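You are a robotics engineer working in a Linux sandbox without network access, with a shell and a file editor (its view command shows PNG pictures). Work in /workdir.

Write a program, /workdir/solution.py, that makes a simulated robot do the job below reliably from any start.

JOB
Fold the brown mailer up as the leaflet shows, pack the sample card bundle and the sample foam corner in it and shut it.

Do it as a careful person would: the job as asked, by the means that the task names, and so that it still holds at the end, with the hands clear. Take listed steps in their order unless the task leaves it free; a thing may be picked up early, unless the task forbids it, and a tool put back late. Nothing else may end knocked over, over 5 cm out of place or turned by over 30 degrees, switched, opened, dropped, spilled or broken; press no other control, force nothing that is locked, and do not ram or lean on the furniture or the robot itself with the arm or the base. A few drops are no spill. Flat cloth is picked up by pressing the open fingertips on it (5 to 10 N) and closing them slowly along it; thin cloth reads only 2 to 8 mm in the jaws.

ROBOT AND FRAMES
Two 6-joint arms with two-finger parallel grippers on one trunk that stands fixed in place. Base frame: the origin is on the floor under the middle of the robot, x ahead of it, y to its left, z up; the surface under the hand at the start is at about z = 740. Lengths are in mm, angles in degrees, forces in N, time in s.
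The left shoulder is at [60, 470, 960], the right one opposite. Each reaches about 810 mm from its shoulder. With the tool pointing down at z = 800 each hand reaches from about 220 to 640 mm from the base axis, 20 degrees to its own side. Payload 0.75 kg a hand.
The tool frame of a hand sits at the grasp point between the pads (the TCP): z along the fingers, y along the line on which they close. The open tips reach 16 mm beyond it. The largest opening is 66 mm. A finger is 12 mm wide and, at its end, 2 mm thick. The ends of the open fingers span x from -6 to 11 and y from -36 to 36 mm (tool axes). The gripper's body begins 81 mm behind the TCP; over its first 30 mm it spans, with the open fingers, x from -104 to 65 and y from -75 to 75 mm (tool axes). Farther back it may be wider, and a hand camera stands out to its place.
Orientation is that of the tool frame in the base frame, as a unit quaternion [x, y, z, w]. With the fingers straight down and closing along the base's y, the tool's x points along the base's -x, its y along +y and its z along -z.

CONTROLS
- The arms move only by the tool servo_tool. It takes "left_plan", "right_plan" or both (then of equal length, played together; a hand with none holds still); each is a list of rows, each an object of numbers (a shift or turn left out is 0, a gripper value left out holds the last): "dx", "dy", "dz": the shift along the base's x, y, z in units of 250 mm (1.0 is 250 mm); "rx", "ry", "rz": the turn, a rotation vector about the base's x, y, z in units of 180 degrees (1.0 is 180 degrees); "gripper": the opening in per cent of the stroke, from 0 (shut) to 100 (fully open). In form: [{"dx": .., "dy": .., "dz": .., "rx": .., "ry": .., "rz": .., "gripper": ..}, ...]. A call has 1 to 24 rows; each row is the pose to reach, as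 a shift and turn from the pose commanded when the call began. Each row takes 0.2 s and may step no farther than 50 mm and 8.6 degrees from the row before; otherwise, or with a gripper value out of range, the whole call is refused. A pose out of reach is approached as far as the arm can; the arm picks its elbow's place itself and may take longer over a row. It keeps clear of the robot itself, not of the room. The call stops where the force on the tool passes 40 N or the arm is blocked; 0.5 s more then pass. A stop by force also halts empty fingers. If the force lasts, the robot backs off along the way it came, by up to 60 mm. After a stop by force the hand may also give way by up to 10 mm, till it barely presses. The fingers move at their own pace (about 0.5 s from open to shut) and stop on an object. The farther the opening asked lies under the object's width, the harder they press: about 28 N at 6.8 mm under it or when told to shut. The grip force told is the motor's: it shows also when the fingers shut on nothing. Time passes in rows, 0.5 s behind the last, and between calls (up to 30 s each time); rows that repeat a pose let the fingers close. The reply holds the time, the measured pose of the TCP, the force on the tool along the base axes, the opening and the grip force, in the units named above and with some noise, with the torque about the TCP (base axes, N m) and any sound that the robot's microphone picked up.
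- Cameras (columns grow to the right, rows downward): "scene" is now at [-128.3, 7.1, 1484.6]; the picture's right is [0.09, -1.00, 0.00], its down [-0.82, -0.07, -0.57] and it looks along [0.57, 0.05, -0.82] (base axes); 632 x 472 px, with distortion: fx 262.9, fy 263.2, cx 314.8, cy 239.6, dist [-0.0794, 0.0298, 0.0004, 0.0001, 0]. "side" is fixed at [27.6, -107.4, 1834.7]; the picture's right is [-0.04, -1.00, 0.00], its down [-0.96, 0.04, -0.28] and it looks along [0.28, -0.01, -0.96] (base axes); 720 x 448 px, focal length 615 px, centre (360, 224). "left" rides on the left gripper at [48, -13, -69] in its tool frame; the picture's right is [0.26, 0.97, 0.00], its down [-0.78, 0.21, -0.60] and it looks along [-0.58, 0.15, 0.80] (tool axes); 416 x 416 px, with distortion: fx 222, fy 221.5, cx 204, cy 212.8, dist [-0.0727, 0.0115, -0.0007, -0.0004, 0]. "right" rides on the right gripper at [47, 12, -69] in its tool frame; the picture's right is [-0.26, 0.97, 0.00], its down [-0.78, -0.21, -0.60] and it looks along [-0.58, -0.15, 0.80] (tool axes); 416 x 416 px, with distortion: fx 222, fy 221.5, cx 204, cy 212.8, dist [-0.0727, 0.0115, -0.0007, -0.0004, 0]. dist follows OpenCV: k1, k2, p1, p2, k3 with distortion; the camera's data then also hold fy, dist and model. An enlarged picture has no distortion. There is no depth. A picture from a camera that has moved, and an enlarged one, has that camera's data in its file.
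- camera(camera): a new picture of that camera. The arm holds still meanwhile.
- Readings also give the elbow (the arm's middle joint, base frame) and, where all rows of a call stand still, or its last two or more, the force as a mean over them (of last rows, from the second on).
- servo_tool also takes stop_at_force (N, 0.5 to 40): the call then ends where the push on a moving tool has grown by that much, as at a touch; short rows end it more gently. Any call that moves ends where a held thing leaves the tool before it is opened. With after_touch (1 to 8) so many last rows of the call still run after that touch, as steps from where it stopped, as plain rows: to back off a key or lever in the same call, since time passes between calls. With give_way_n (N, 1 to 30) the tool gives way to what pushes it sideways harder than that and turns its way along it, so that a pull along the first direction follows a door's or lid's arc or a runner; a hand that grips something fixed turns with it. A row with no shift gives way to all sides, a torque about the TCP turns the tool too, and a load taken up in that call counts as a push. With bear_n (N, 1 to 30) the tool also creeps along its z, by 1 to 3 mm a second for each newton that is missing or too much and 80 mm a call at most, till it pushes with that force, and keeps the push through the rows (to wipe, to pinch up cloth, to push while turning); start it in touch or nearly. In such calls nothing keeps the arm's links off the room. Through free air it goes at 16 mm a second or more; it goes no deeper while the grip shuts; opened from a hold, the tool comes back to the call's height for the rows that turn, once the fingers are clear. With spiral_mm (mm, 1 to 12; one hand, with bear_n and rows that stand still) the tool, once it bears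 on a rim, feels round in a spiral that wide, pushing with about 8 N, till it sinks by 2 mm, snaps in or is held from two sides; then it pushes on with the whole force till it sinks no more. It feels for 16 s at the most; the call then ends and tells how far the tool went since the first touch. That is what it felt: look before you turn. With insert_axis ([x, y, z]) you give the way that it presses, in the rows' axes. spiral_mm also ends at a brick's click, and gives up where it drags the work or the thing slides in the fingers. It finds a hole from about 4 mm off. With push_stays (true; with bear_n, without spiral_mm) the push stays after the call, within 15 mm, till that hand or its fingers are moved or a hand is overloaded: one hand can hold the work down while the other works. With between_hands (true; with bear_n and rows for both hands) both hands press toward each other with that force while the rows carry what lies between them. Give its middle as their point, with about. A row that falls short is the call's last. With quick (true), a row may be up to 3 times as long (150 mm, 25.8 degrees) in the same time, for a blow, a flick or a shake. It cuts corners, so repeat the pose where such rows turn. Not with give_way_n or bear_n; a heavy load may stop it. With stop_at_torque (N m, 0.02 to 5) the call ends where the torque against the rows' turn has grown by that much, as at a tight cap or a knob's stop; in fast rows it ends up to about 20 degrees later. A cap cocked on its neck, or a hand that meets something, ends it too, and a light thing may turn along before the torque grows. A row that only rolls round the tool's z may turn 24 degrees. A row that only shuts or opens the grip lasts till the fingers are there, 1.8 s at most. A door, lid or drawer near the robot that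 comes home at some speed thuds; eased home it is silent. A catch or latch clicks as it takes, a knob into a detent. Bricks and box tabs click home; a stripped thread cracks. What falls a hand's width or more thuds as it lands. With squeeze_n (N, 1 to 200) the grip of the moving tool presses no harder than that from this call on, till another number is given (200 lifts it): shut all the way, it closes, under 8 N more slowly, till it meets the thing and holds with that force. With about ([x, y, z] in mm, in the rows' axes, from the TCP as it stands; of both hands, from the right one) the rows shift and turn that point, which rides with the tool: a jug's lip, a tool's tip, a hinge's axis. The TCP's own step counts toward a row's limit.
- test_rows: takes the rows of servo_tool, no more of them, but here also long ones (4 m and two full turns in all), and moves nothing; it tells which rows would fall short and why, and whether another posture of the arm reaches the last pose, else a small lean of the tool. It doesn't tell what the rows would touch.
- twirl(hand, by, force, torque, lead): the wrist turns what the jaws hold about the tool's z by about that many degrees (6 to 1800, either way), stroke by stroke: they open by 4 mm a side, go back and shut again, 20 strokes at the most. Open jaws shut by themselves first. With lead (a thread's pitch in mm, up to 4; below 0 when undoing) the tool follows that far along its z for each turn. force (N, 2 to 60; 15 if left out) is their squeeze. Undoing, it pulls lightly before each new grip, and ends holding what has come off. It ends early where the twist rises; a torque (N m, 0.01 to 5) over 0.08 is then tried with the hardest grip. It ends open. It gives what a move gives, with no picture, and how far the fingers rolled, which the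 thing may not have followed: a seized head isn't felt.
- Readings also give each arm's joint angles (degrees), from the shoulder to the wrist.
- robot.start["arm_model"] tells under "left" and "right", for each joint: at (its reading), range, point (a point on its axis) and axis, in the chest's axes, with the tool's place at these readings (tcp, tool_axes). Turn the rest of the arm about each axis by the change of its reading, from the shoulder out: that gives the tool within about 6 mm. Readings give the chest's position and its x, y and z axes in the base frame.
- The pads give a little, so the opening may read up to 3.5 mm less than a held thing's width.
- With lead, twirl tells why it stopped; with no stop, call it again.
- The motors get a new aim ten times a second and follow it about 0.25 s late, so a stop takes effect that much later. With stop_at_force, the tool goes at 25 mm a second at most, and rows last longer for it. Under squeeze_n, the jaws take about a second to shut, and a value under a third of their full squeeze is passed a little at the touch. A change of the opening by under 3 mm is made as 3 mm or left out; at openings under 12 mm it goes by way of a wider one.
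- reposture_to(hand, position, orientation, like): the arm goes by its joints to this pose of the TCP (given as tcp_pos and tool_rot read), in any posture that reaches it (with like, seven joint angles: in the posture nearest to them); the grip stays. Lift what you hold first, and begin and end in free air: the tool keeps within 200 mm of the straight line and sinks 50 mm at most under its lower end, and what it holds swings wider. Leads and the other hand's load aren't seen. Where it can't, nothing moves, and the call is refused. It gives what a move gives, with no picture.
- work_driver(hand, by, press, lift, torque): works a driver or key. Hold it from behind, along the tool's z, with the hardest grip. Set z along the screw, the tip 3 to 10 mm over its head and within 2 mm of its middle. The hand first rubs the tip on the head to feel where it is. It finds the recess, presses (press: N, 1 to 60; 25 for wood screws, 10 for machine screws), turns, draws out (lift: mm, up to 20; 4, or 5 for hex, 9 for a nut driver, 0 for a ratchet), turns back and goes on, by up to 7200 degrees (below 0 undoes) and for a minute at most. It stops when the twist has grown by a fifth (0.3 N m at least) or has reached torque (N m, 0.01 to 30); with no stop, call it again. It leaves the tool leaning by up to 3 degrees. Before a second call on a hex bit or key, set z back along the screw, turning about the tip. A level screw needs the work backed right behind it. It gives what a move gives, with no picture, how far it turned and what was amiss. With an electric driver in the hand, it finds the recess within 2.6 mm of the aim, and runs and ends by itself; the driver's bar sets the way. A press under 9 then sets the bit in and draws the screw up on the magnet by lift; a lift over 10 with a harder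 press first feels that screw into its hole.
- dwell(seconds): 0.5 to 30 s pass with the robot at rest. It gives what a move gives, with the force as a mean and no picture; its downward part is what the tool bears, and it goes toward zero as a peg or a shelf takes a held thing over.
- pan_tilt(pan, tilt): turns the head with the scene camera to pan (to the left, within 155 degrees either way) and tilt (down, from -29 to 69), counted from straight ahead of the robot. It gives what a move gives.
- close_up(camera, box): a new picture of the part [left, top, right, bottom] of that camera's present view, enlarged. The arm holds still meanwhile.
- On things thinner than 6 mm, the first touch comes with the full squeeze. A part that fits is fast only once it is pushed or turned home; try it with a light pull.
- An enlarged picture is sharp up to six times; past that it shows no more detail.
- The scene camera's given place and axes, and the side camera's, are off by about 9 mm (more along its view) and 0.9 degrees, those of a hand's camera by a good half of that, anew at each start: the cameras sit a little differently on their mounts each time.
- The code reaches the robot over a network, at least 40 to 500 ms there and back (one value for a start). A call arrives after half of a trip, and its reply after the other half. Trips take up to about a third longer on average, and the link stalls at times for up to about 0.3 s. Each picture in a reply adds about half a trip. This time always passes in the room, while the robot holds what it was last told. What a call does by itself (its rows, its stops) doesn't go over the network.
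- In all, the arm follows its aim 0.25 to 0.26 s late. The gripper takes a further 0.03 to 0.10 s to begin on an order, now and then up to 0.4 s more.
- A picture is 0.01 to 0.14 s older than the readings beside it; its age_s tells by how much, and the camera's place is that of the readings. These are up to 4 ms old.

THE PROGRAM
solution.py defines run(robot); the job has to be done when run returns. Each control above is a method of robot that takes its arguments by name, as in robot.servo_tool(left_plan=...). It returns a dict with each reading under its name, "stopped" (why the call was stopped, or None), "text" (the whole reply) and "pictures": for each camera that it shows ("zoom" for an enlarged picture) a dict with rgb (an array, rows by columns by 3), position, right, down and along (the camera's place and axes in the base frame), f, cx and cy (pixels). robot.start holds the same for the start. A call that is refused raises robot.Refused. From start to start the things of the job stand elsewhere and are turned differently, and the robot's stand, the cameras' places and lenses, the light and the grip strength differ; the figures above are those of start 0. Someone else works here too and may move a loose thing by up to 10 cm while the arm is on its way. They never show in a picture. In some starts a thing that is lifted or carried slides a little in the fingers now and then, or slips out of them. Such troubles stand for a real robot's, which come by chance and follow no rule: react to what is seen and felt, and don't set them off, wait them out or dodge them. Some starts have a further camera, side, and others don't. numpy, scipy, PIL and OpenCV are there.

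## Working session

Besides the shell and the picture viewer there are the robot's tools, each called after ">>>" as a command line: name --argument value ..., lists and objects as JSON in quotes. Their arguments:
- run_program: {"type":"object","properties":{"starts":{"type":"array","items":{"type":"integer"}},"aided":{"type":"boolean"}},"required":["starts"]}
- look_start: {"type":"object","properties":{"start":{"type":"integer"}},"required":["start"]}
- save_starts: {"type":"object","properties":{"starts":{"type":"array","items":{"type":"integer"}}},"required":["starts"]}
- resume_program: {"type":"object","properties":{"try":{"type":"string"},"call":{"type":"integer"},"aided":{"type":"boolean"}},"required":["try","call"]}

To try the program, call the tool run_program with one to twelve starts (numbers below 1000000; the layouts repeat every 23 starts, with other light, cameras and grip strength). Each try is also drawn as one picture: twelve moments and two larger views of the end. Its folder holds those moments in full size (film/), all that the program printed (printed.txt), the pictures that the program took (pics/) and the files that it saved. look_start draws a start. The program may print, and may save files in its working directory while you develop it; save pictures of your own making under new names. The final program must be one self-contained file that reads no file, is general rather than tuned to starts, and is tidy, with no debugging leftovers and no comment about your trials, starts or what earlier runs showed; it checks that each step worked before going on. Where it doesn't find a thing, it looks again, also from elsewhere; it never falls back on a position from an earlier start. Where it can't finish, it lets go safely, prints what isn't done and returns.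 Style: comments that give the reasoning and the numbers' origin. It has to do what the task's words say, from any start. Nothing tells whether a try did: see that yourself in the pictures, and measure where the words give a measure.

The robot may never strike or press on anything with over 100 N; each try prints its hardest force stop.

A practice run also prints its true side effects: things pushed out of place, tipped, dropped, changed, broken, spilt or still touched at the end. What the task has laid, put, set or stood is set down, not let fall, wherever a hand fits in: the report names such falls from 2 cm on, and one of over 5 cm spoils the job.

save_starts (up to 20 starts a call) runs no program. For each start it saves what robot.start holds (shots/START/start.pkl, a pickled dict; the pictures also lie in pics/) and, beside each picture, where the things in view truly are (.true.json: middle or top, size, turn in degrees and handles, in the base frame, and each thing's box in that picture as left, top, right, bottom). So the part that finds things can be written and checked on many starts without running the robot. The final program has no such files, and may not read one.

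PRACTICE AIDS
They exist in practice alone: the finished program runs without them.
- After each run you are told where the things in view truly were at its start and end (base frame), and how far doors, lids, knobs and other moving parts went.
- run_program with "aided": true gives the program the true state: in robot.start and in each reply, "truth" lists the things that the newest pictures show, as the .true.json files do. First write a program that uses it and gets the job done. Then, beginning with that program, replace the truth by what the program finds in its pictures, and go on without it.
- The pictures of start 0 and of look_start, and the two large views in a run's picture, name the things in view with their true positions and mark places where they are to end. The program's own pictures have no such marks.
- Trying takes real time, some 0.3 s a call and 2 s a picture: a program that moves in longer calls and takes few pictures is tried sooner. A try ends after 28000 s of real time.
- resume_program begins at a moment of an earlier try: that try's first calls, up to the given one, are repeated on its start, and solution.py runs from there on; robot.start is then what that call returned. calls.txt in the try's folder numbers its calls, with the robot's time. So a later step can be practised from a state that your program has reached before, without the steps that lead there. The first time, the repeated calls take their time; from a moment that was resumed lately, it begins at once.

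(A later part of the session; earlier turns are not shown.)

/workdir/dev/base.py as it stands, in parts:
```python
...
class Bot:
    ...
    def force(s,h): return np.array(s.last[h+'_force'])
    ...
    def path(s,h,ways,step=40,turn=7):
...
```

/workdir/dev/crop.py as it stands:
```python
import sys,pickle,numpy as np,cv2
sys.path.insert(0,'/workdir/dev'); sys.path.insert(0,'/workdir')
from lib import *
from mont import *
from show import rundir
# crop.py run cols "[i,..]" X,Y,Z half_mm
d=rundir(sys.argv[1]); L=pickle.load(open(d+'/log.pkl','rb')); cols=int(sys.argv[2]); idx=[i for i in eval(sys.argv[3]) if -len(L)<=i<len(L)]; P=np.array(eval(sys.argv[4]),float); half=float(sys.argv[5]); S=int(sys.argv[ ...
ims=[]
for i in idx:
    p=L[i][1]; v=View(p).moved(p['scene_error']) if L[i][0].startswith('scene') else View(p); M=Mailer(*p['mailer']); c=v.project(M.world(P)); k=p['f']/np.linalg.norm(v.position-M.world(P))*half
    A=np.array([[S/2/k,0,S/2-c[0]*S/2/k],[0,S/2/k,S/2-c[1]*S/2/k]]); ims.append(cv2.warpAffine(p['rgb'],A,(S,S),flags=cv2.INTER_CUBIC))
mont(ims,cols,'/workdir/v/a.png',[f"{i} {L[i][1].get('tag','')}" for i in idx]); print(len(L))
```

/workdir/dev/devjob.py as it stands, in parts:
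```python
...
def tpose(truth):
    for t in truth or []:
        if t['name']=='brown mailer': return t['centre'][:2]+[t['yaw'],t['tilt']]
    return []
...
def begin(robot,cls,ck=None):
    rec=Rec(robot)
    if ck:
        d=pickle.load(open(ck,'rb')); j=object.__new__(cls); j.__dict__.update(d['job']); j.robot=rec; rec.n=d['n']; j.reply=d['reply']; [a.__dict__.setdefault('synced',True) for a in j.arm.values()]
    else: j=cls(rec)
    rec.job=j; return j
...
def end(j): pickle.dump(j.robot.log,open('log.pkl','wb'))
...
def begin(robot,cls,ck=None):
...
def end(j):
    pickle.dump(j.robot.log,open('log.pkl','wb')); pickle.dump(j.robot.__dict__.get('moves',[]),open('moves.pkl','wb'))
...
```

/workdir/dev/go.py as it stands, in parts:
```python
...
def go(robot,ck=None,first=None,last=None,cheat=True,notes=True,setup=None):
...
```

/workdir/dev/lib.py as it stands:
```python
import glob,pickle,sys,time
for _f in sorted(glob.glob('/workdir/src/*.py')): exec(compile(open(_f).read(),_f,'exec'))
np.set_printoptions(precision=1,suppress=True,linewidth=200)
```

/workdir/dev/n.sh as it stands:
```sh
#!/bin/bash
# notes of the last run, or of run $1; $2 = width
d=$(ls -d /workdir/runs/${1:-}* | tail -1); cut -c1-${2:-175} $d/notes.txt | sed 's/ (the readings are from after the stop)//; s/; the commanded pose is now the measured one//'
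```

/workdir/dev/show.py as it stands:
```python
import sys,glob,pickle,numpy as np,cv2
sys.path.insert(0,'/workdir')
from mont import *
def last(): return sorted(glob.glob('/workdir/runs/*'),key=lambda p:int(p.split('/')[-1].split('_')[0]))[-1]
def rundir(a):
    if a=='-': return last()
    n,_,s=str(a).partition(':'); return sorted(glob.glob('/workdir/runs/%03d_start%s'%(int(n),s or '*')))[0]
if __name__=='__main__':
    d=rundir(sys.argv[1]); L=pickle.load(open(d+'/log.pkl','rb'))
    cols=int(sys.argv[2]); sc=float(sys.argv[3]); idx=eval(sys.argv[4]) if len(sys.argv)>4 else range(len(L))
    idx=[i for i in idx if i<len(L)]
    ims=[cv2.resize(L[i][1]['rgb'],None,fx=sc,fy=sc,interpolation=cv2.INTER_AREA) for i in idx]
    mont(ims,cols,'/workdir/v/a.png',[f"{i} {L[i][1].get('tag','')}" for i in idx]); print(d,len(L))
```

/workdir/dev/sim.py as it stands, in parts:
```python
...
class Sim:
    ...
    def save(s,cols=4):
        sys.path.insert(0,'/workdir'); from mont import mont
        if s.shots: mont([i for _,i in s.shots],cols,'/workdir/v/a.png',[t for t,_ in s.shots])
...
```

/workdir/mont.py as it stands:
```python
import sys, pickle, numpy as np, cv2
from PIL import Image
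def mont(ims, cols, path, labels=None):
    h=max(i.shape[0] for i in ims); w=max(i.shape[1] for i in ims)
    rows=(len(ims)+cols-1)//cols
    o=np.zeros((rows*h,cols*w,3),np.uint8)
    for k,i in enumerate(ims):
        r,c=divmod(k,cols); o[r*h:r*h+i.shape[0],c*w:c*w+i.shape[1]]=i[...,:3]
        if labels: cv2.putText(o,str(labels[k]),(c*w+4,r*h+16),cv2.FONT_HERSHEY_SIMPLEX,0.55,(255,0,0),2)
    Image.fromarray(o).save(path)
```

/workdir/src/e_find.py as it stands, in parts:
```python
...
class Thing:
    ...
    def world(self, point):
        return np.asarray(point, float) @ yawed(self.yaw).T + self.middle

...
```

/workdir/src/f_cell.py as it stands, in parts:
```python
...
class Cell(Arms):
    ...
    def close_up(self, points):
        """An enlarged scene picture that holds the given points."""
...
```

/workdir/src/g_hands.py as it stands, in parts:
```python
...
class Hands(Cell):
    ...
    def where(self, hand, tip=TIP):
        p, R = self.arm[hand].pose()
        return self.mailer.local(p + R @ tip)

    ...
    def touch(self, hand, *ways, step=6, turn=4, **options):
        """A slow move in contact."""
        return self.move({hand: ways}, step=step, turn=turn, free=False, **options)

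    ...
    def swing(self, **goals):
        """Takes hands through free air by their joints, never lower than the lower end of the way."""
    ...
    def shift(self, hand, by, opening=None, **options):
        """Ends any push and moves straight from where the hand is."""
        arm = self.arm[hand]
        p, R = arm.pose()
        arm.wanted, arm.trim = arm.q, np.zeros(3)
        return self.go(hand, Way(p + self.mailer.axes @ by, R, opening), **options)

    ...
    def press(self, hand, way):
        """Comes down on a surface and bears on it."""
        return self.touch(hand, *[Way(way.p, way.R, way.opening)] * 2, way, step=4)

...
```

>>> resume_program --try "091_start2" --call 94 --aided true

```text
start 2: the program ran to its end; ended at 278 s after 66 calls; force stops 1, the hardest at 40 N; side effects: sample box is still touched; picture: runs/093_start2/film.png
truly, at the start (base frame, mm): brown mailer middle [254.0, -22.0, 741.0], turned -71.0 degrees; sample card bundle middle [280.0, 314.0, 748.0], turned 172.0 degrees; brown mailer inside top [257.0, -21.0, 743.0], turned -71.0 degrees; sample foam corner middle [371.0, -319.0, 748.0], turned 179.0 degrees; brown mailer right inner wall middle [315.0, -207.0, 741.0], turned to 0.0 degrees (shut 90.0, open 0.0); brown mailer right back ear middle [372.0, -104.0, 741.0], turned to 0.0 degrees (shut 90.0, open 0.0); brown mailer right wall top middle [304.0, -174.0, 741.0], turned to 0.0 degrees (shut 90.0, open 0.0); brown mailer left back ear middle [299.0, 114.0, 741.0], turned to 0.0 degrees (shut 90.0, open 0.0); brown mailer right outer wall middle [293.0, -141.0, 741.0], turned to -0.0 degrees (shut 90.0, open 0.0); brown mailer left lid wing middle [386.0, 133.0, 741.0],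 turned to 0.0 degrees (shut 90.0, open 0.0); brown mailer right lid wing middle [453.0, -67.0, 741.0], turned to 0.0 degrees (shut 90.0, open 0.0); brown mailer left outer wall middle [214.0, 96.0, 741.0], turned to -0.0 degrees (shut 90.0, open 0.0); brown mailer left wall top middle [203.0, 129.0, 741.0], turned to 0.0 degrees (shut 90.0, open 0.0); brown mailer left inner wall middle [192.0, 162.0, 741.0], turned to 0.0 degrees (shut 90.0, open 0.0); mailer leaflet middle [581.0, -322.0, 873.0], turned -94.0 degrees; brown mailer back wall middle [337.0, 6.0, 741.0], turned to -0.0 degrees (shut 90.0, open 0.0)
truly, at the end (base frame, mm): brown mailer middle [332.0, -365.0, 896.0], turned -92.0 degrees; sample card bundle middle [368.0, 443.0, 748.0], turned 150.0 degrees; brown mailer inside top [336.0, -364.0, 897.0], turned -92.0 degrees; sample foam corner middle [371.0, -319.0, 748.0], turned 179.0 degrees; brown mailer right outer wall middle [329.0, -453.0, 985.0], turned to -1.8 degrees (shut 90.0, open 0.0); brown mailer right front ear middle [243.0, -439.0, 982.0], turned to 0.0 degrees (shut 90.0, open 0.0); brown mailer front wall middle [244.0, -359.0, 900.0], turned to 11.6 degrees (shut 90.0, open 0.0); brown mailer right wall top middle [328.0, -478.0, 1010.0], turned to -0.4 degrees (shut 90.0, open 0.0); brown mailer right back ear middle [400.0, -428.0, 998.0], turned to 0.0 degrees (shut 90.0, open 0.0); brown mailer back wall middle [404.0, -347.0, 917.0], turned to 60.1 degrees (shut 90.0, open 0.0); brown mailer right inner wall middle [327.0, -503.0, 1033.0], turned to 0.0 degrees (shut 90.0, open 0.0); brown mailer right lid wing middle [446.0, -368.0, 1044.0], turned to 1.4 degrees (shut 90.0, open 0.0); brown mailer lid middle [449.0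, -295.0, 968.0], turned to -2.5 degrees (shut 90.0, open 0.0); brown mailer left front ear middle [248.0, -279.0, 817.0], turned to 0.0 degrees (shut 90.0, open 0.0); brown mailer left outer wall middle [334.0, -277.0, 808.0], turned to 2.3 degrees (shut 90.0, open 0.0); brown mailer left back ear middle [406.0, -268.0, 833.0], turned to 0.1 degrees (shut 90.0, open 0.0)
truly, parts that move: brown mailer right inner wall turns from 90 (shut) to 0 (open) degrees: 0 at the start, 0 to 0 on the way, 0 at the end; brown mailer right back ear turns from 90 (shut) to 0 (open) degrees: 0 at the start, 0 to 0 on the way, 0 at the end; brown mailer right wall top turns from 90 (shut) to 0 (open) degrees: 0 at the start, -0.4 to 0 on the way, -0.4 at the end; brown mailer left back ear turns from 90 (shut) to 0 (open) degrees: 0 at the start, 0 to 0.1 on the way, 0.1 at the end; brown mailer right outer wall turns from 90 (shut) to 0 (open) degrees: -0 at the start, -7.3 to -0 on the way, -1.8 at the end; brown mailer left lid wing turns from 90 (shut) to 0 (open) degrees: 0 at the start, 0 to 47.2 on the way, 23.2 at the end; brown mailer right lid wing turns from 90 (shut) to 0 (open) degrees: 0 at the start, -4 to 1.6 on the way, 1.4 at the end; brown mailer left outer wall turns from 90 (shut) to 0 (open) degrees: -0 at the start, -0 to 2.3 on the way, 2.3 at the end
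```

```bash
cd /workdir; dev/n.sh
```

```text
    landed [ 2.2  1.6 -0.2] -2.29 [0.47, -0.77, -0.2] [ 0.6 -2.8 26.8]
    bitten 64.9 12.1 [ 0.2 -1.6 31.6]
STOP 102 stopped in row 8 (left hand): the force on the tool passed its limit at 40 N
#110 look 339 109 -64 (+4 +1 -0 t0) front=7/12 
    landed [ 0.2 -1.  -0.1] -2.09 [-0.75, -0.54, 0.0] [-1.7  0.1 25.6]
    bitten 53.7 11.2 [ 2.4 -2.2 22.9]
    tilted 51.0 14.0 [-3.9  1.9 27.2]
#126 look 340 108 -65 (+5 +1 +0 t0) lw=22/21 
  under l[-100,188,16] w40 F[-8,-2,9] r[54,-35,4] w0 F[0,3,25] | front=12 lw=21 [335,107,-65,0]
  hooked l[-86,133,107] w40 F[-1,2,-4] r[55,-34,4] w0 F[0,1,27] | back=38 front=12 lw=46 lid=7 [335,107,-65,0]
  in l[-69,233,25] w0 F[-4,-3,1] r[55,-34,4] w0 F[1,0,27] | back=13 front=12 lw=23 [336,107,-65,0]
  72 l[-50,88,94] w0 F[0,3,2] r[55,-34,4] w0 F[0,1,27] | back=60 front=12 lw=23 lid=34 [336,107,-65,0]
  over l[-43,19,52] w0 F[1,6,9] r[55,-34,4] w0 F[0,0,26] | back=131 front=12 lw=23 lid=-28 rw=-4 [336,107,-65,0]
#160 look 20 -68 -17 (-312 +297 +75 t46) back=92/60 
CK back 160
```

```bash
cd /workdir; python3 dev/show.py - 3 0.5 "[-6,-5,-4,-3,-2,-1]"; ls runs/093_start2/film; cat runs/093_start2/calls.txt | tail -22 | cut -c1-120
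```

```text
/workdir/runs/093_start2 13
00_146s.png
01_154s.png
02_172s.png
03_182s.png
04_193s.png
05_220s.png
06_232s.png
07_260s.png
08_276s.png
09_277s.png
10_278s.png
11_278s.png
139 239.1 s servo_tool
140 244.7 s servo_tool
141 247.1 s servo_tool
142 248.4 s servo_tool
143 250.3 s servo_tool
144 250.5 s close_up
145 255.6 s servo_tool
146 255.8 s close_up
147 259.6 s servo_tool
148 259.8 s close_up
149 262.2 s servo_tool
150 263.9 s servo_tool
151 265.8 s servo_tool
152 267.3 s servo_tool
153 272.9 s servo_tool
154 276.0 s servo_tool
155 276.2 s close_up
156 276.6 s camera
157 277.0 s close_up
158 277.4 s camera
159 277.8 s close_up
160 278.1 s camera
```

View /workdir/runs/093_start2/film.png

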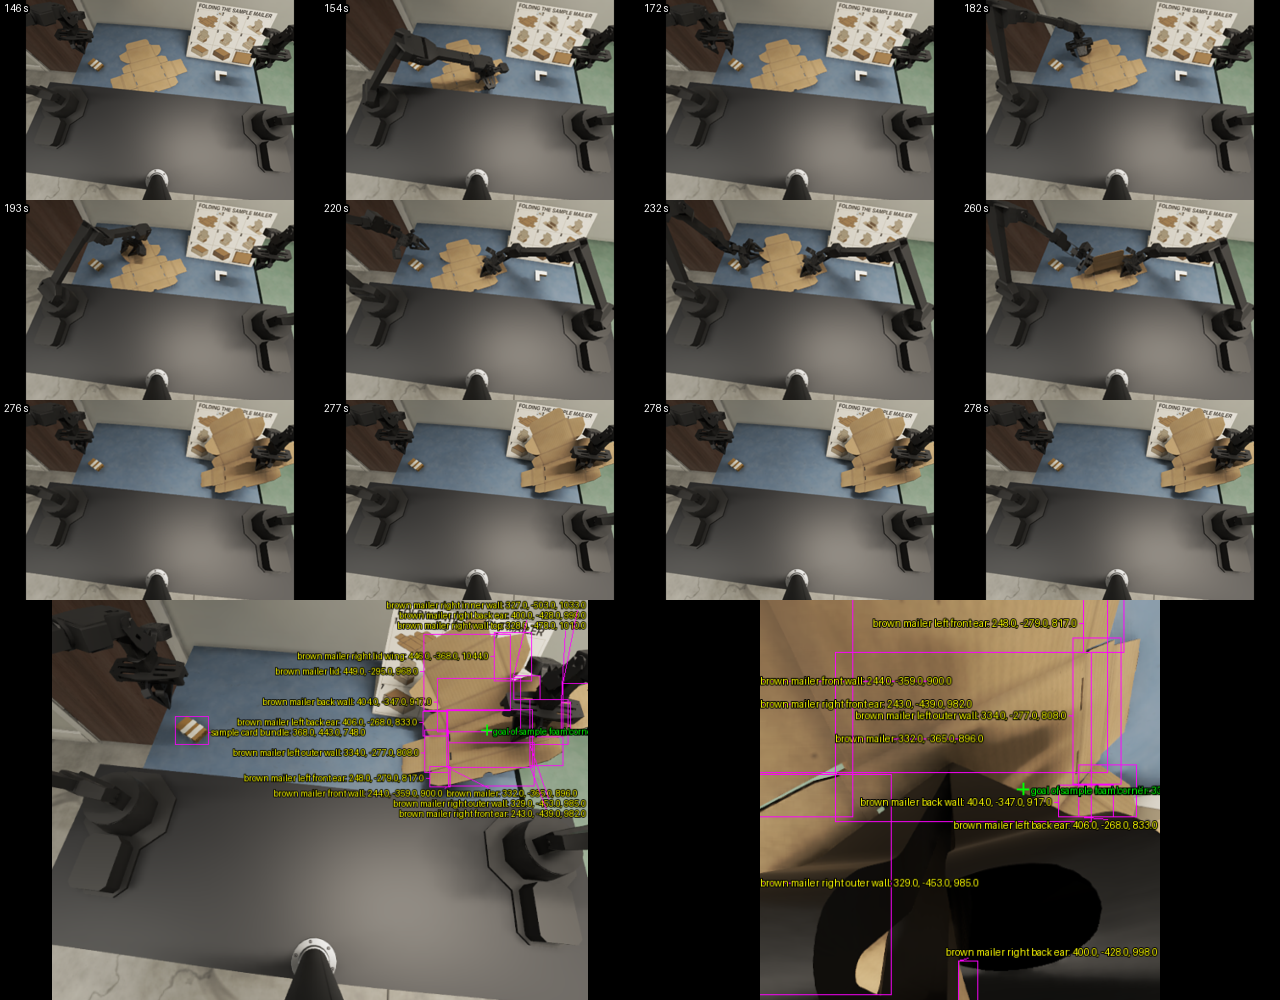

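```bash
cd /workdir; ls runs/093_start2 runs/093_start2/pics | head -40; python3 dev/crop.py - 3 "[3,4,5,6,7]" "(40,0,30)" 120 330; python3 - <<'E'
from PIL import Image
a=Image.open('/workdir/v/a.png'); f=Image.open('/workdir/runs/093_start2/film/11_278s.png'); print(f.size)
w,h=f.size; c=f.crop((int(w*.62),0,w,int(h*.5))).resize((330,330),Image.LANCZOS); a.paste(c,(660,330)); a.save('/workdir/v/a.png')
E
```

```text
runs/093_start2:
calls.txt
ck_110.pkl
ck_126.pkl
ck_160.pkl
ck_back.pkl
film
film.png
log.pkl
moves.pkl
notes.txt
pics
printed.txt
solution.py

runs/093_start2/pics:
119_zoom.json
119_zoom.png
138_zoom.json
138_zoom.png
157_zoom.json
157_zoom.png
166_zoom.json
166_zoom.png
168_zoom.json
168_zoom.png
178_zoom.json
178_zoom.png
180_zoom.json
180_zoom.png
183_zoom.json
183_zoom.png
191_zoom.json
191_zoom.png
192_scene.json
192_scene.png
193_zoom.json
193_zoom.png
194_scene.json
194_scene.png
13
(640, 400)
```

View /workdir/v/a.png

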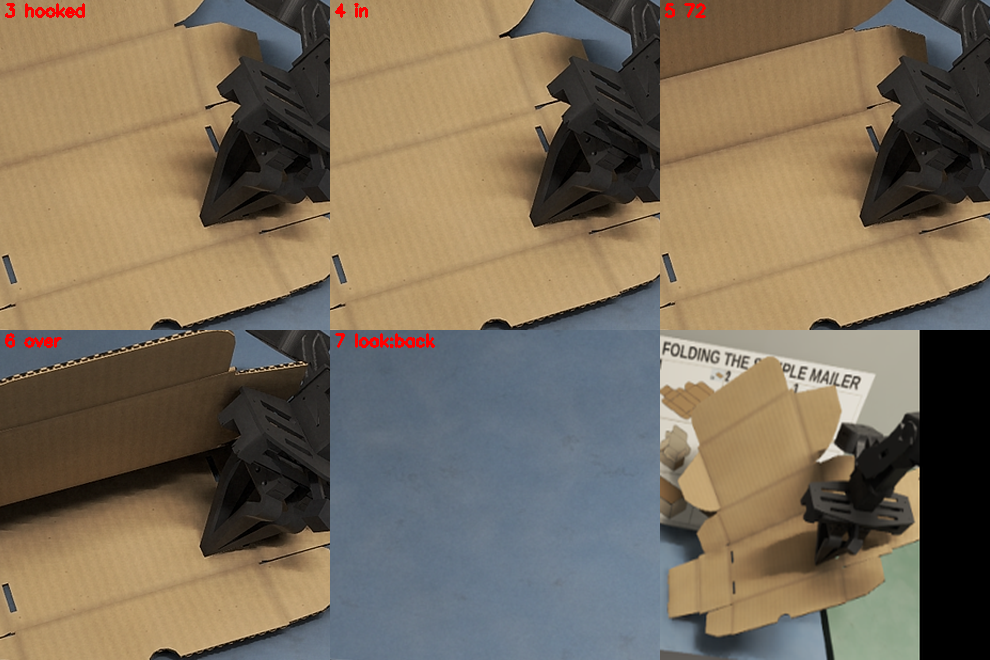

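```bash
cd /workdir; cat > solution.py <<'E'
import sys; sys.path.insert(0,'/workdir/dev')
from go import *
from PIL import Image
def run(robot):
    ims=[]
    def st(tag,r):
        p=robot.close_up(camera='right',box=[110,200,300,390]); ims.append(np.array(Image.fromarray(p['pictures']['zoom']['rgb']).resize((330,330))))
        print(tag,r['right_tcp_pos'],r['right_force'],r['right_gripper_width'],tpose(p['truth']),[t['centre'][2] for t in p['truth'] if t['name']=='brown mailer'])
    st('start',robot.start)
    st('up8',robot.servo_tool(right_plan=[dict(dz=0.03*i) for i in range(1,6)]))
    st('up',robot.servo_tool(right_plan=[dict(dz=0.03*i) for i in range(1,4)]))
    st('open10',robot.servo_tool(right_plan=[dict(gripper=15)]*2))
    st('open40',robot.servo_tool(right_plan=[dict(gripper=60)]*2))
    st('up',robot.servo_tool(right_plan=[dict(dz=0.03*i) for i in range(1,4)]))
    Image.fromarray(np.vstack([np.hstack(ims[:3]),np.hstack(ims[3:])])).save('/workdir/v/a.png')
E
```

```text
(no output)
```

>>> resume_program --try "093_start2" --call 150 --aided true

```text
start 2: the program ran to its end; ended at 273 s after 11 calls; force stops 1, the hardest at 40 N; side effects: none; picture: runs/094_start2/film.png
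truly, at the start (base frame, mm): brown mailer middle [254.0, -22.0, 741.0], turned -71.0 degrees; sample card bundle middle [280.0, 314.0, 748.0], turned 172.0 degrees; brown mailer inside top [257.0, -21.0, 743.0], turned -71.0 degrees; sample foam corner middle [371.0, -319.0, 748.0], turned 179.0 degrees; brown mailer right inner wall middle [315.0, -207.0, 741.0], turned to 0.0 degrees (shut 90.0, open 0.0); brown mailer right back ear middle [372.0, -104.0, 741.0], turned to 0.0 degrees (shut 90.0, open 0.0); brown mailer right wall top middle [304.0, -174.0, 741.0], turned to 0.0 degrees (shut 90.0, open 0.0); brown mailer left back ear middle [299.0, 114.0, 741.0], turned to 0.0 degrees (shut 90.0, open 0.0); brown mailer right outer wall middle [293.0, -141.0, 741.0], turned to -0.0 degrees (shut 90.0, open 0.0); brown mailer left lid wing middle [386.0, 133.0, 741.0], turned to 0.0 degrees (shut 90.0, open 0.0); brown mailer right lid wing middle [453.0, -67.0, 741.0], turned to 0.0 degrees (shut 90.0, open 0.0); brown mailer left outer wall middle [214.0, 96.0, 741.0], turned to -0.0 degrees (shut 90.0, open 0.0); brown mailer left wall top middle [203.0, 129.0, 741.0], turned to 0.0 degrees (shut 90.0, open 0.0); brown mailer left inner wall middle [192.0, 162.0, 741.0], turned to 0.0 degrees (shut 90.0, open 0.0); mailer leaflet middle [581.0, -322.0, 873.0], turned -94.0 degrees; brown mailer back wall middle [337.0, 6.0, 741.0], turned to -0.0 degrees (shut 90.0, open 0.0)
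truly, at the end (base frame, mm): brown mailer middle [320.0, 81.0, 741.0], turned -62.0 degrees; sample card bundle middle [368.0, 443.0, 748.0], turned 150.0 degrees; brown mailer inside top [324.0, 83.0, 743.0], turned -62.0 degrees; sample foam corner middle [371.0, -319.0, 748.0], turned 179.0 degrees; brown mailer right front ear middle [298.0, -61.0, 748.0], turned to 0.0 degrees (shut 90.0, open 0.0); brown mailer front wall middle [243.0, 41.0, 748.0], turned to 11.6 degrees (shut 90.0, open 0.0); brown mailer right outer wall middle [379.0, -29.0, 742.0], turned to 0.0 degrees (shut 90.0, open 0.0); brown mailer right wall top middle [395.0, -60.0, 742.0], turned to -0.0 degrees (shut 90.0, open 0.0); brown mailer right back ear middle [438.0, 14.0, 767.0], turned to 0.0 degrees (shut 90.0, open 0.0); brown mailer back wall middle [385.0, 115.0, 769.0], turned to 58.9 degrees (shut 90.0, open 0.0); brown mailer right inner wall middle [411.0, -90.0, 742.0], turned to 0.0 degrees (shut 90.0, open 0.0); brown mailer left lid wing middle [371.0, 225.0, 847.0], turned to 23.2 degrees (shut 90.0, open 0.0); brown mailer right lid wing middle [475.0, 44.0, 842.0], turned to 1.3 degrees (shut 90.0, open 0.0); brown mailer lid middle [426.0, 137.0, 841.0], turned to -2.6 degrees (shut 90.0, open 0.0); brown mailer left front ear middle [190.0, 143.0, 748.0], turned to 0.0 degrees (shut 90.0, open 0.0); brown mailer left outer wall middle [262.0, 192.0, 742.0], turned to 0.0 degrees (shut 90.0, open 0.0)
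truly, parts that move: brown mailer right inner wall turns from 90 (shut) to 0 (open) degrees: 0 at the start, 0 to 0 on the way, 0 at the end; brown mailer right back ear turns from 90 (shut) to 0 (open) degrees: 0 at the start, 0 to 0 on the way, 0 at the end; brown mailer right wall top turns from 90 (shut) to 0 (open) degrees: 0 at the start, 0 to 0 on the way, -0 at the end; brown mailer left back ear turns from 90 (shut) to 0 (open) degrees: 0 at the start, 0 to 0.1 on the way, 0.1 at the end; brown mailer right outer wall turns from 90 (shut) to 0 (open) degrees: -0 at the start, -0 to -0 on the way, 0 at the end; brown mailer left lid wing turns from 90 (shut) to 0 (open) degrees: 0 at the start, 0 to 47.2 on the way, 23.2 at the end; brown mailer right lid wing turns from 90 (shut) to 0 (open) degrees: 0 at the start, -4 to 1.6 on the way, 1.3 at the end; brown mailer left outer wall turns from 90 (shut) to 0 (open) degrees: -0 at the start, -0 to 0.1 on the way, 0 at the end
start [335.6, 34.6, 758.6] [0.6, 0.1, 26.6] 0.0 [336.0, 107.0, -65.0, 0] [741.0]
up8 [326.8, 19.2, 759.4] [4.3, 4.8, 5.4] 0.0 [324.0, 91.0, -62.0, 0] [741.0]
up [320.3, 10.9, 762.9] [2.1, 1.9, -2.9] 0.0 [320.0, 86.0, -62.0, 0] [741.0]
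open10 [319.4, 12.0, 764.7] [1.3, 1.7, -1.6] 9.9 [320.0, 86.0, -62.0, 0] [741.0]
open40 [316.4, 16.6, 774.5] [0.2, 2.0, 2.5] 39.2 [320.0, 82.0, -62.0, 0] [741.0]
up [316.0, 13.1, 784.7] [2.2, 3.1, -1.3] 39.8 [320.0, 81.0, -62.0, 0] [741.0]
```

```bash
cd /workdir; cat runs/094*/printed.txt | cut -c1-200
```

```text
start [335.6, 34.6, 758.6] [0.6, 0.1, 26.6] 0.0 [336.0, 107.0, -65.0, 0] [741.0]
up8 [326.8, 19.2, 759.4] [4.3, 4.8, 5.4] 0.0 [324.0, 91.0, -62.0, 0] [741.0]
up [320.3, 10.9, 762.9] [2.1, 1.9, -2.9] 0.0 [320.0, 86.0, -62.0, 0] [741.0]
open10 [319.4, 12.0, 764.7] [1.3, 1.7, -1.6] 9.9 [320.0, 86.0, -62.0, 0] [741.0]
open40 [316.4, 16.6, 774.5] [0.2, 2.0, 2.5] 39.2 [320.0, 82.0, -62.0, 0] [741.0]
up [316.0, 13.1, 784.7] [2.2, 3.1, -1.3] 39.8 [320.0, 81.0, -62.0, 0] [741.0]
```

View /workdir/v/a.png

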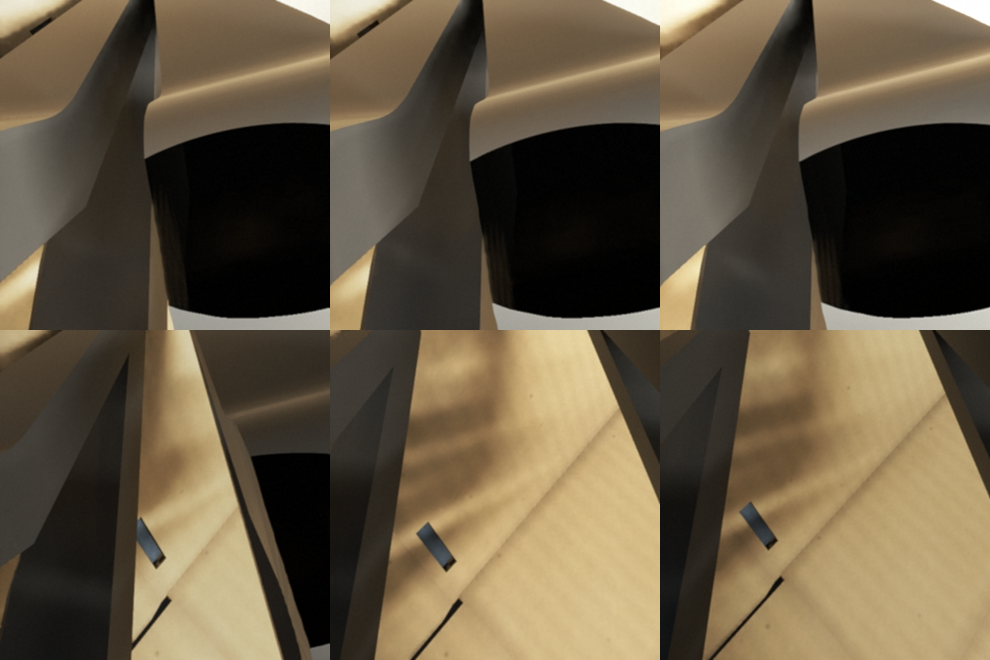

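```bash
cd /workdir; cat > solution.py <<'E'
import sys; sys.path.insert(0,'/workdir/dev')
from go import *
from PIL import Image
def run(robot):
    ims=[]
    def st(tag,r):
        for cam,box in (('right',[130,90,270,230]),('scene',[250,110,370,200])):
            p=robot.close_up(camera=cam,box=box); ims.append(np.array(Image.fromarray(p['pictures']['zoom']['rgb']).resize((400,340))))
        print(tag,r['right_tcp_pos'],r['right_force'],r['right_gripper_width'],tpose(p['truth']),[t['centre'][2] for t in p['truth'] if t['name']=='brown mailer'])
    st('start',robot.start)
    st('open10',robot.servo_tool(right_plan=[dict(gripper=15)]*2))
    st('open40',robot.servo_tool(right_plan=[dict(gripper=60)]*2))
    Image.fromarray(np.vstack([np.hstack(ims[0::2]),np.hstack(ims[1::2])])).save('/workdir/v/a.png')
E
```

```text
(no output)
```

>>> resume_program --try "093_start2" --call 152 --aided true

```text
start 2: the program ran to its end; ended at 271 s after 8 calls; force stops 0; side effects: sample box is still touched; sample box right roll is still touched; picture: runs/095_start2/film.png
truly, at the start (base frame, mm): brown mailer middle [254.0, -22.0, 741.0], turned -71.0 degrees; sample card bundle middle [280.0, 314.0, 748.0], turned 172.0 degrees; brown mailer inside top [257.0, -21.0, 743.0], turned -71.0 degrees; sample foam corner middle [371.0, -319.0, 748.0], turned 179.0 degrees; brown mailer right inner wall middle [315.0, -207.0, 741.0], turned to 0.0 degrees (shut 90.0, open 0.0); brown mailer right back ear middle [372.0, -104.0, 741.0], turned to 0.0 degrees (shut 90.0, open 0.0); brown mailer right wall top middle [304.0, -174.0, 741.0], turned to 0.0 degrees (shut 90.0, open 0.0); brown mailer left back ear middle [299.0, 114.0, 741.0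], turned to 0.0 degrees (shut 90.0, open 0.0); brown mailer right outer wall middle [293.0, -141.0, 741.0], turned to -0.0 degrees (shut 90.0, open 0.0); brown mailer left lid wing middle [386.0, 133.0, 741.0], turned to 0.0 degrees (shut 90.0, open 0.0); brown mailer right lid wing middle [453.0, -67.0, 741.0], turned to 0.0 degrees (shut 90.0, open 0.0); brown mailer left outer wall middle [214.0, 96.0, 741.0], turned to -0.0 degrees (shut 90.0, open 0.0); brown mailer left wall top middle [203.0, 129.0, 741.0], turned to 0.0 degrees (shut 90.0, open 0.0); brown mailer left inner wall middle [192.0, 162.0, 741.0], turned to 0.0 degrees (shut 90.0, open 0.0); mailer leaflet middle [581.0, -322.0, 873.0], turned -94.0 degrees; brown mailer back wall middle [337.0, 6.0, 741.0], turned to -0.0 degrees (shut 90.0, open 0.0)
truly, at the end (base frame, mm): brown mailer middle [359.0, 59.0, 824.0], turned -64.0 degrees; sample card bundle middle [368.0, 443.0, 748.0], turned 150.0 degrees; brown mailer inside top [363.0, 61.0, 825.0], turned -64.0 degrees; sample foam corner middle [371.0, -319.0, 748.0], turned 179.0 degrees; brown mailer right outer wall middle [412.0, -50.0, 853.0], turned to -7.0 degrees (shut 90.0, open 0.0); brown mailer right front ear middle [330.0, -76.0, 863.0], turned to 0.0 degrees (shut 90.0, open 0.0); brown mailer front wall middle [280.0, 23.0, 832.0], turned to 11.6 degrees (shut 90.0, open 0.0); brown mailer right wall top middle [427.0, -81.0, 858.0], turned to -0.1 degrees (shut 90.0, open 0.0); brown mailer right back ear middle [471.0, -3.0, 876.0], turned to 0.0 degrees (shut 90.0, open 0.0); brown mailer back wall middle [423.0, 97.0, 847.0], turned to 56.8 degrees (shut 90.0, open 0.0); brown mailer right inner wall middle [442.0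, -112.0, 863.0], turned to 0.0 degrees (shut 90.0, open 0.0); brown mailer left lid wing middle [411.0, 224.0, 892.0], turned to 23.2 degrees (shut 90.0, open 0.0); brown mailer right lid wing middle [506.0, 45.0, 942.0], turned to 1.4 degrees (shut 90.0, open 0.0); brown mailer lid middle [461.0, 136.0, 914.0], turned to -2.6 degrees (shut 90.0, open 0.0); brown mailer left front ear middle [232.0, 123.0, 801.0], turned to 0.0 degrees (shut 90.0, open 0.0); brown mailer left back ear middle [374.0, 196.0, 815.0], turned to 0.1 degrees (shut 90.0, open 0.0)
truly, parts that move: brown mailer right inner wall turns from 90 (shut) to 0 (open) degrees: 0 at the start, 0 to 0 on the way, 0 at the end; brown mailer right back ear turns from 90 (shut) to 0 (open) degrees: 0 at the start, 0 to 0 on the way, 0 at the end; brown mailer right wall top turns from 90 (shut) to 0 (open) degrees: 0 at the start, -0.4 to 0 on the way, -0.1 at the end; brown mailer left back ear turns from 90 (shut) to 0 (open) degrees: 0 at the start, 0 to 0.1 on the way, 0.1 at the end; brown mailer right outer wall turns from 90 (shut) to 0 (open) degrees: -0 at the start, -8.5 to -0 on the way, -7 at the end; brown mailer left lid wing turns from 90 (shut) to 0 (open) degrees: 0 at the start, 0 to 23.2 on the way, 23.2 at the end; brown mailer right lid wing turns from 90 (shut) to 0 (open) degrees: 0 at the start, 0 to 1.6 on the way, 1.4 at the end; brown mailer left outer wall turns from 90 (shut) to 0 (open) degrees: -0 at the start, -0 to -0 on the way, -0 at the end
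start [355.3, 0.6, 870.5] [1.8, 2.8, -1.6] 0.0 [354.0, 73.0, -64.0, 7] [846.0]
open10 [354.5, -0.1, 870.9] [2.2, 2.3, -1.6] 10.1 [356.0, 70.0, -65.0, 10] [839.0]
open40 [353.4, -0.9, 871.1] [0.8, 0.4, -0.9] 39.4 [359.0, 59.0, -64.0, 16] [824.0]
```

View /workdir/v/a.png

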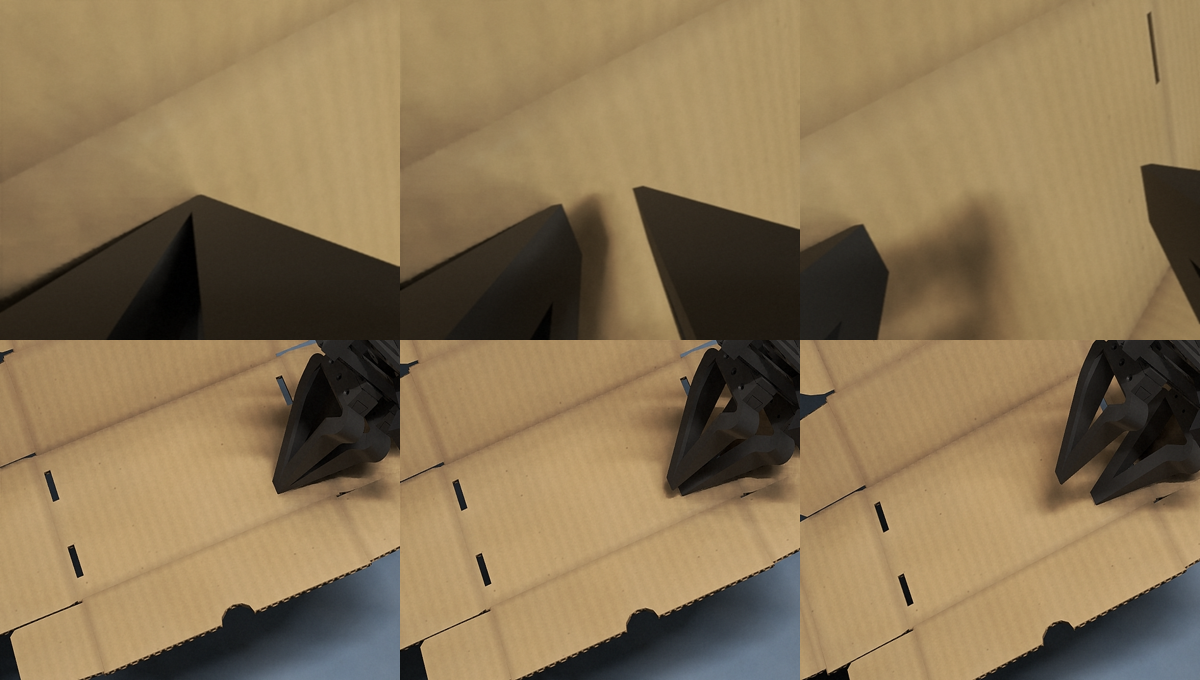

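```bash
cd /workdir; cat > solution.py <<'E'
import sys; sys.path.insert(0,'/workdir/dev')
from go import *
def run(robot):
    j=begin(robot,Job,'/workdir/runs/093_start2/ck_126.pkl'); j.cheat=True
    sys.stdout=open('notes.txt','w',buffering=1)
    def z():
        j.close_up(j.mailer.world(np.array([[0,0,0],[100,0,0]]))); return [(t['centre'][2],t['tilt']) for t in j.robot.truth if t['name']=='brown mailer'][0]
    try:
        for tag,R in (('y35',aim([-0.7,0,-1],[1,0,0])),('x10',aim([-0.2,-0.05,-1],[0,-1,0])),('x39',aim([-0.8,-0.05,-1],[0,-1,0])),('x48',aim([-1.1,-0.05,-1],[0,-1,0]))):
            P=np.array([55,-25,6.]); j.swing(right=j.way(P+100*UP,R,0))
            for F in (16,22,27,31):
                j.go('right',j.way(P+12*UP,R)); j.press('right',j.way(P,R,push=-F*UP)); f=j.arm['right'].force[2]; w=j.where('right')[2]
                j.shift('right',12*UP,step=6,free=False); j.shift('right',12*UP); r=z(); print(tag,F,'Fz',f,'z %.1f'%w,r)
                if r[0]>745: break
            if r[0]>745:
                j.touch('right',j.way(P+1*UP,R)); j.touch('right',j.way(P+14*UP,R,30)); j.shift('right',15*UP); print('opened',z())
                if z()[0]>745: break
            j.shift('right',70*UP)
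    finally: end(j)
E
```

```text
(no output)
```

>>> resume_program --try "093_start2" --call 126 --aided true

```text
start 2: the program ran to its end; ended at 321 s after 80 calls; force stops 3, the hardest at 40 N; side effects: sample box is still touched; picture: runs/096_start2/film.png
truly, at the start (base frame, mm): brown mailer middle [254.0, -22.0, 741.0], turned -71.0 degrees; sample card bundle middle [280.0, 314.0, 748.0], turned 172.0 degrees; brown mailer inside top [257.0, -21.0, 743.0], turned -71.0 degrees; sample foam corner middle [371.0, -319.0, 748.0], turned 179.0 degrees; brown mailer right inner wall middle [315.0, -207.0, 741.0], turned to 0.0 degrees (shut 90.0, open 0.0); brown mailer right back ear middle [372.0, -104.0, 741.0], turned to 0.0 degrees (shut 90.0, open 0.0); brown mailer right wall top middle [304.0, -174.0, 741.0], turned to 0.0 degrees (shut 90.0, open 0.0); brown mailer left back ear middle [299.0, 114.0, 741.0], turned to 0.0 degrees (shut 90.0, open 0.0); brown mailer right outer wall middle [293.0, -141.0, 741.0], turned to -0.0 degrees (shut 90.0, open 0.0); brown mailer left lid wing middle [386.0, 133.0, 741.0], turned to 0.0 degrees (shut 90.0, open 0.0); brown mailer right lid wing middle [453.0, -67.0, 741.0], turned to 0.0 degrees (shut 90.0, open 0.0); brown mailer left outer wall middle [214.0, 96.0, 741.0], turned to -0.0 degrees (shut 90.0, open 0.0); brown mailer left wall top middle [203.0, 129.0, 741.0], turned to 0.0 degrees (shut 90.0, open 0.0); brown mailer left inner wall middle [192.0, 162.0, 741.0], turned to 0.0 degrees (shut 90.0, open 0.0); mailer leaflet middle [581.0, -322.0, 873.0], turned -94.0 degrees; brown mailer back wall middle [337.0, 6.0, 741.0], turned to -0.0 degrees (shut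 90.0, open 0.0)
truly, at the end (base frame, mm): brown mailer middle [334.0, 94.0, 751.0], turned -64.0 degrees; sample card bundle middle [368.0, 443.0, 748.0], turned 150.0 degrees; brown mailer inside top [337.0, 96.0, 753.0], turned -64.0 degrees; sample foam corner middle [371.0, -319.0, 748.0], turned 179.0 degrees; brown mailer right outer wall middle [388.0, -18.0, 760.0], turned to 0.0 degrees (shut 90.0, open 0.0); brown mailer right front ear middle [306.0, -46.0, 767.0], turned to 0.0 degrees (shut 90.0, open 0.0); brown mailer front wall middle [255.0, 57.0, 759.0], turned to 11.6 degrees (shut 90.0, open 0.0); brown mailer right wall top middle [403.0, -49.0, 762.0], turned to -0.0 degrees (shut 90.0, open 0.0); brown mailer right back ear middle [462.0, 29.0, 758.0], turned to 0.0 degrees (shut 90.0, open 0.0); brown mailer back wall middle [413.0, 133.0, 750.0], turned to 0.1 degrees (shut 90.0, open 0.0); brown mailer right inner wall middle [418.0, -80.0, 765.0], turned to 0.0 degrees (shut 90.0, open 0.0); brown mailer left front ear middle [206.0, 161.0, 751.0], turned to 0.0 degrees (shut 90.0, open 0.0); brown mailer left outer wall middle [279.0, 207.0, 744.0], turned to 2.2 degrees (shut 90.0, open 0.0); brown mailer right lid wing middle [537.0, 76.0, 756.0], turned to 0.0 degrees (shut 90.0, open 0.0); brown mailer left back ear middle [361.0, 235.0, 743.0], turned to 2.3 degrees (shut 90.0, open 0.0); brown mailer lid middle [491.0, 170.0, 749.0], turned to 0.5 degrees (shut 90.0, open 0.0)
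truly, parts that move: brown mailer right inner wall turns from 90 (shut) to 0 (open) degrees: 0 at the start, 0 to 0 on the way, 0 at the end; brown mailer right back ear turns from 90 (shut) to 0 (open) degrees: 0 at the start, 0 to 0 on the way, 0 at the end; brown mailer right wall top turns from 90 (shut) to 0 (open) degrees: 0 at the start, 0 to 0 on the way, -0 at the end; brown mailer left back ear turns from 90 (shut) to 0 (open) degrees: 0 at the start, 0 to 2.5 on the way, 2.3 at the end; brown mailer right outer wall turns from 90 (shut) to 0 (open) degrees: -0 at the start, -3.5 to -0 on the way, 0 at the end; brown mailer left lid wing turns from 90 (shut) to 0 (open) degrees: 0 at the start, 0 to 47.2 on the way, 21 at the end; brown mailer right lid wing turns from 90 (shut) to 0 (open) degrees: 0 at the start, 0 to 0 on the way, 0 at the end; brown mailer left outer wall turns from 90 (shut) to 0 (open) degrees: -0 at the start, -0 to 2.5 on the way, 2.2 at the end
```

```bash
cd /workdir; dev/n.sh
```

```text
y35 16 Fz 22.7 z 8.0 (742.0, 0)
y35 22 Fz 30.3 z 6.9 (742.0, 0)
y35 27 Fz 34.3 z 7.7 (742.0, 0)
STOP 145 stopped in row 1 (right hand): the force on the tool passed its limit at 40 N
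y35 31 Fz 40.8 z 7.9 (742.0, 0)
x10 16 Fz 28.1 z 4.8 (742.0, 0)
x10 22 Fz 33.5 z 4.2 (742.0, 0)
x10 27 Fz 36.7 z 4.2 (742.0, 0)
STOP 168 stopped in row 12 (right hand): the force on the tool passed its limit at 40 N
x10 31 Fz 1.7 z 4.8 (742.0, 0)
x39 16 Fz 24.3 z 4.1 (742.0, 0)
x39 22 Fz 28.8 z 5.1 (742.0, 0)
x39 27 Fz 32.2 z 4.1 (741.0, 0)
x39 31 Fz 37.6 z 4.9 (742.0, 0)
x48 16 Fz 23.1 z 4.3 (756.0, 6)
opened (751.0, 4)
```

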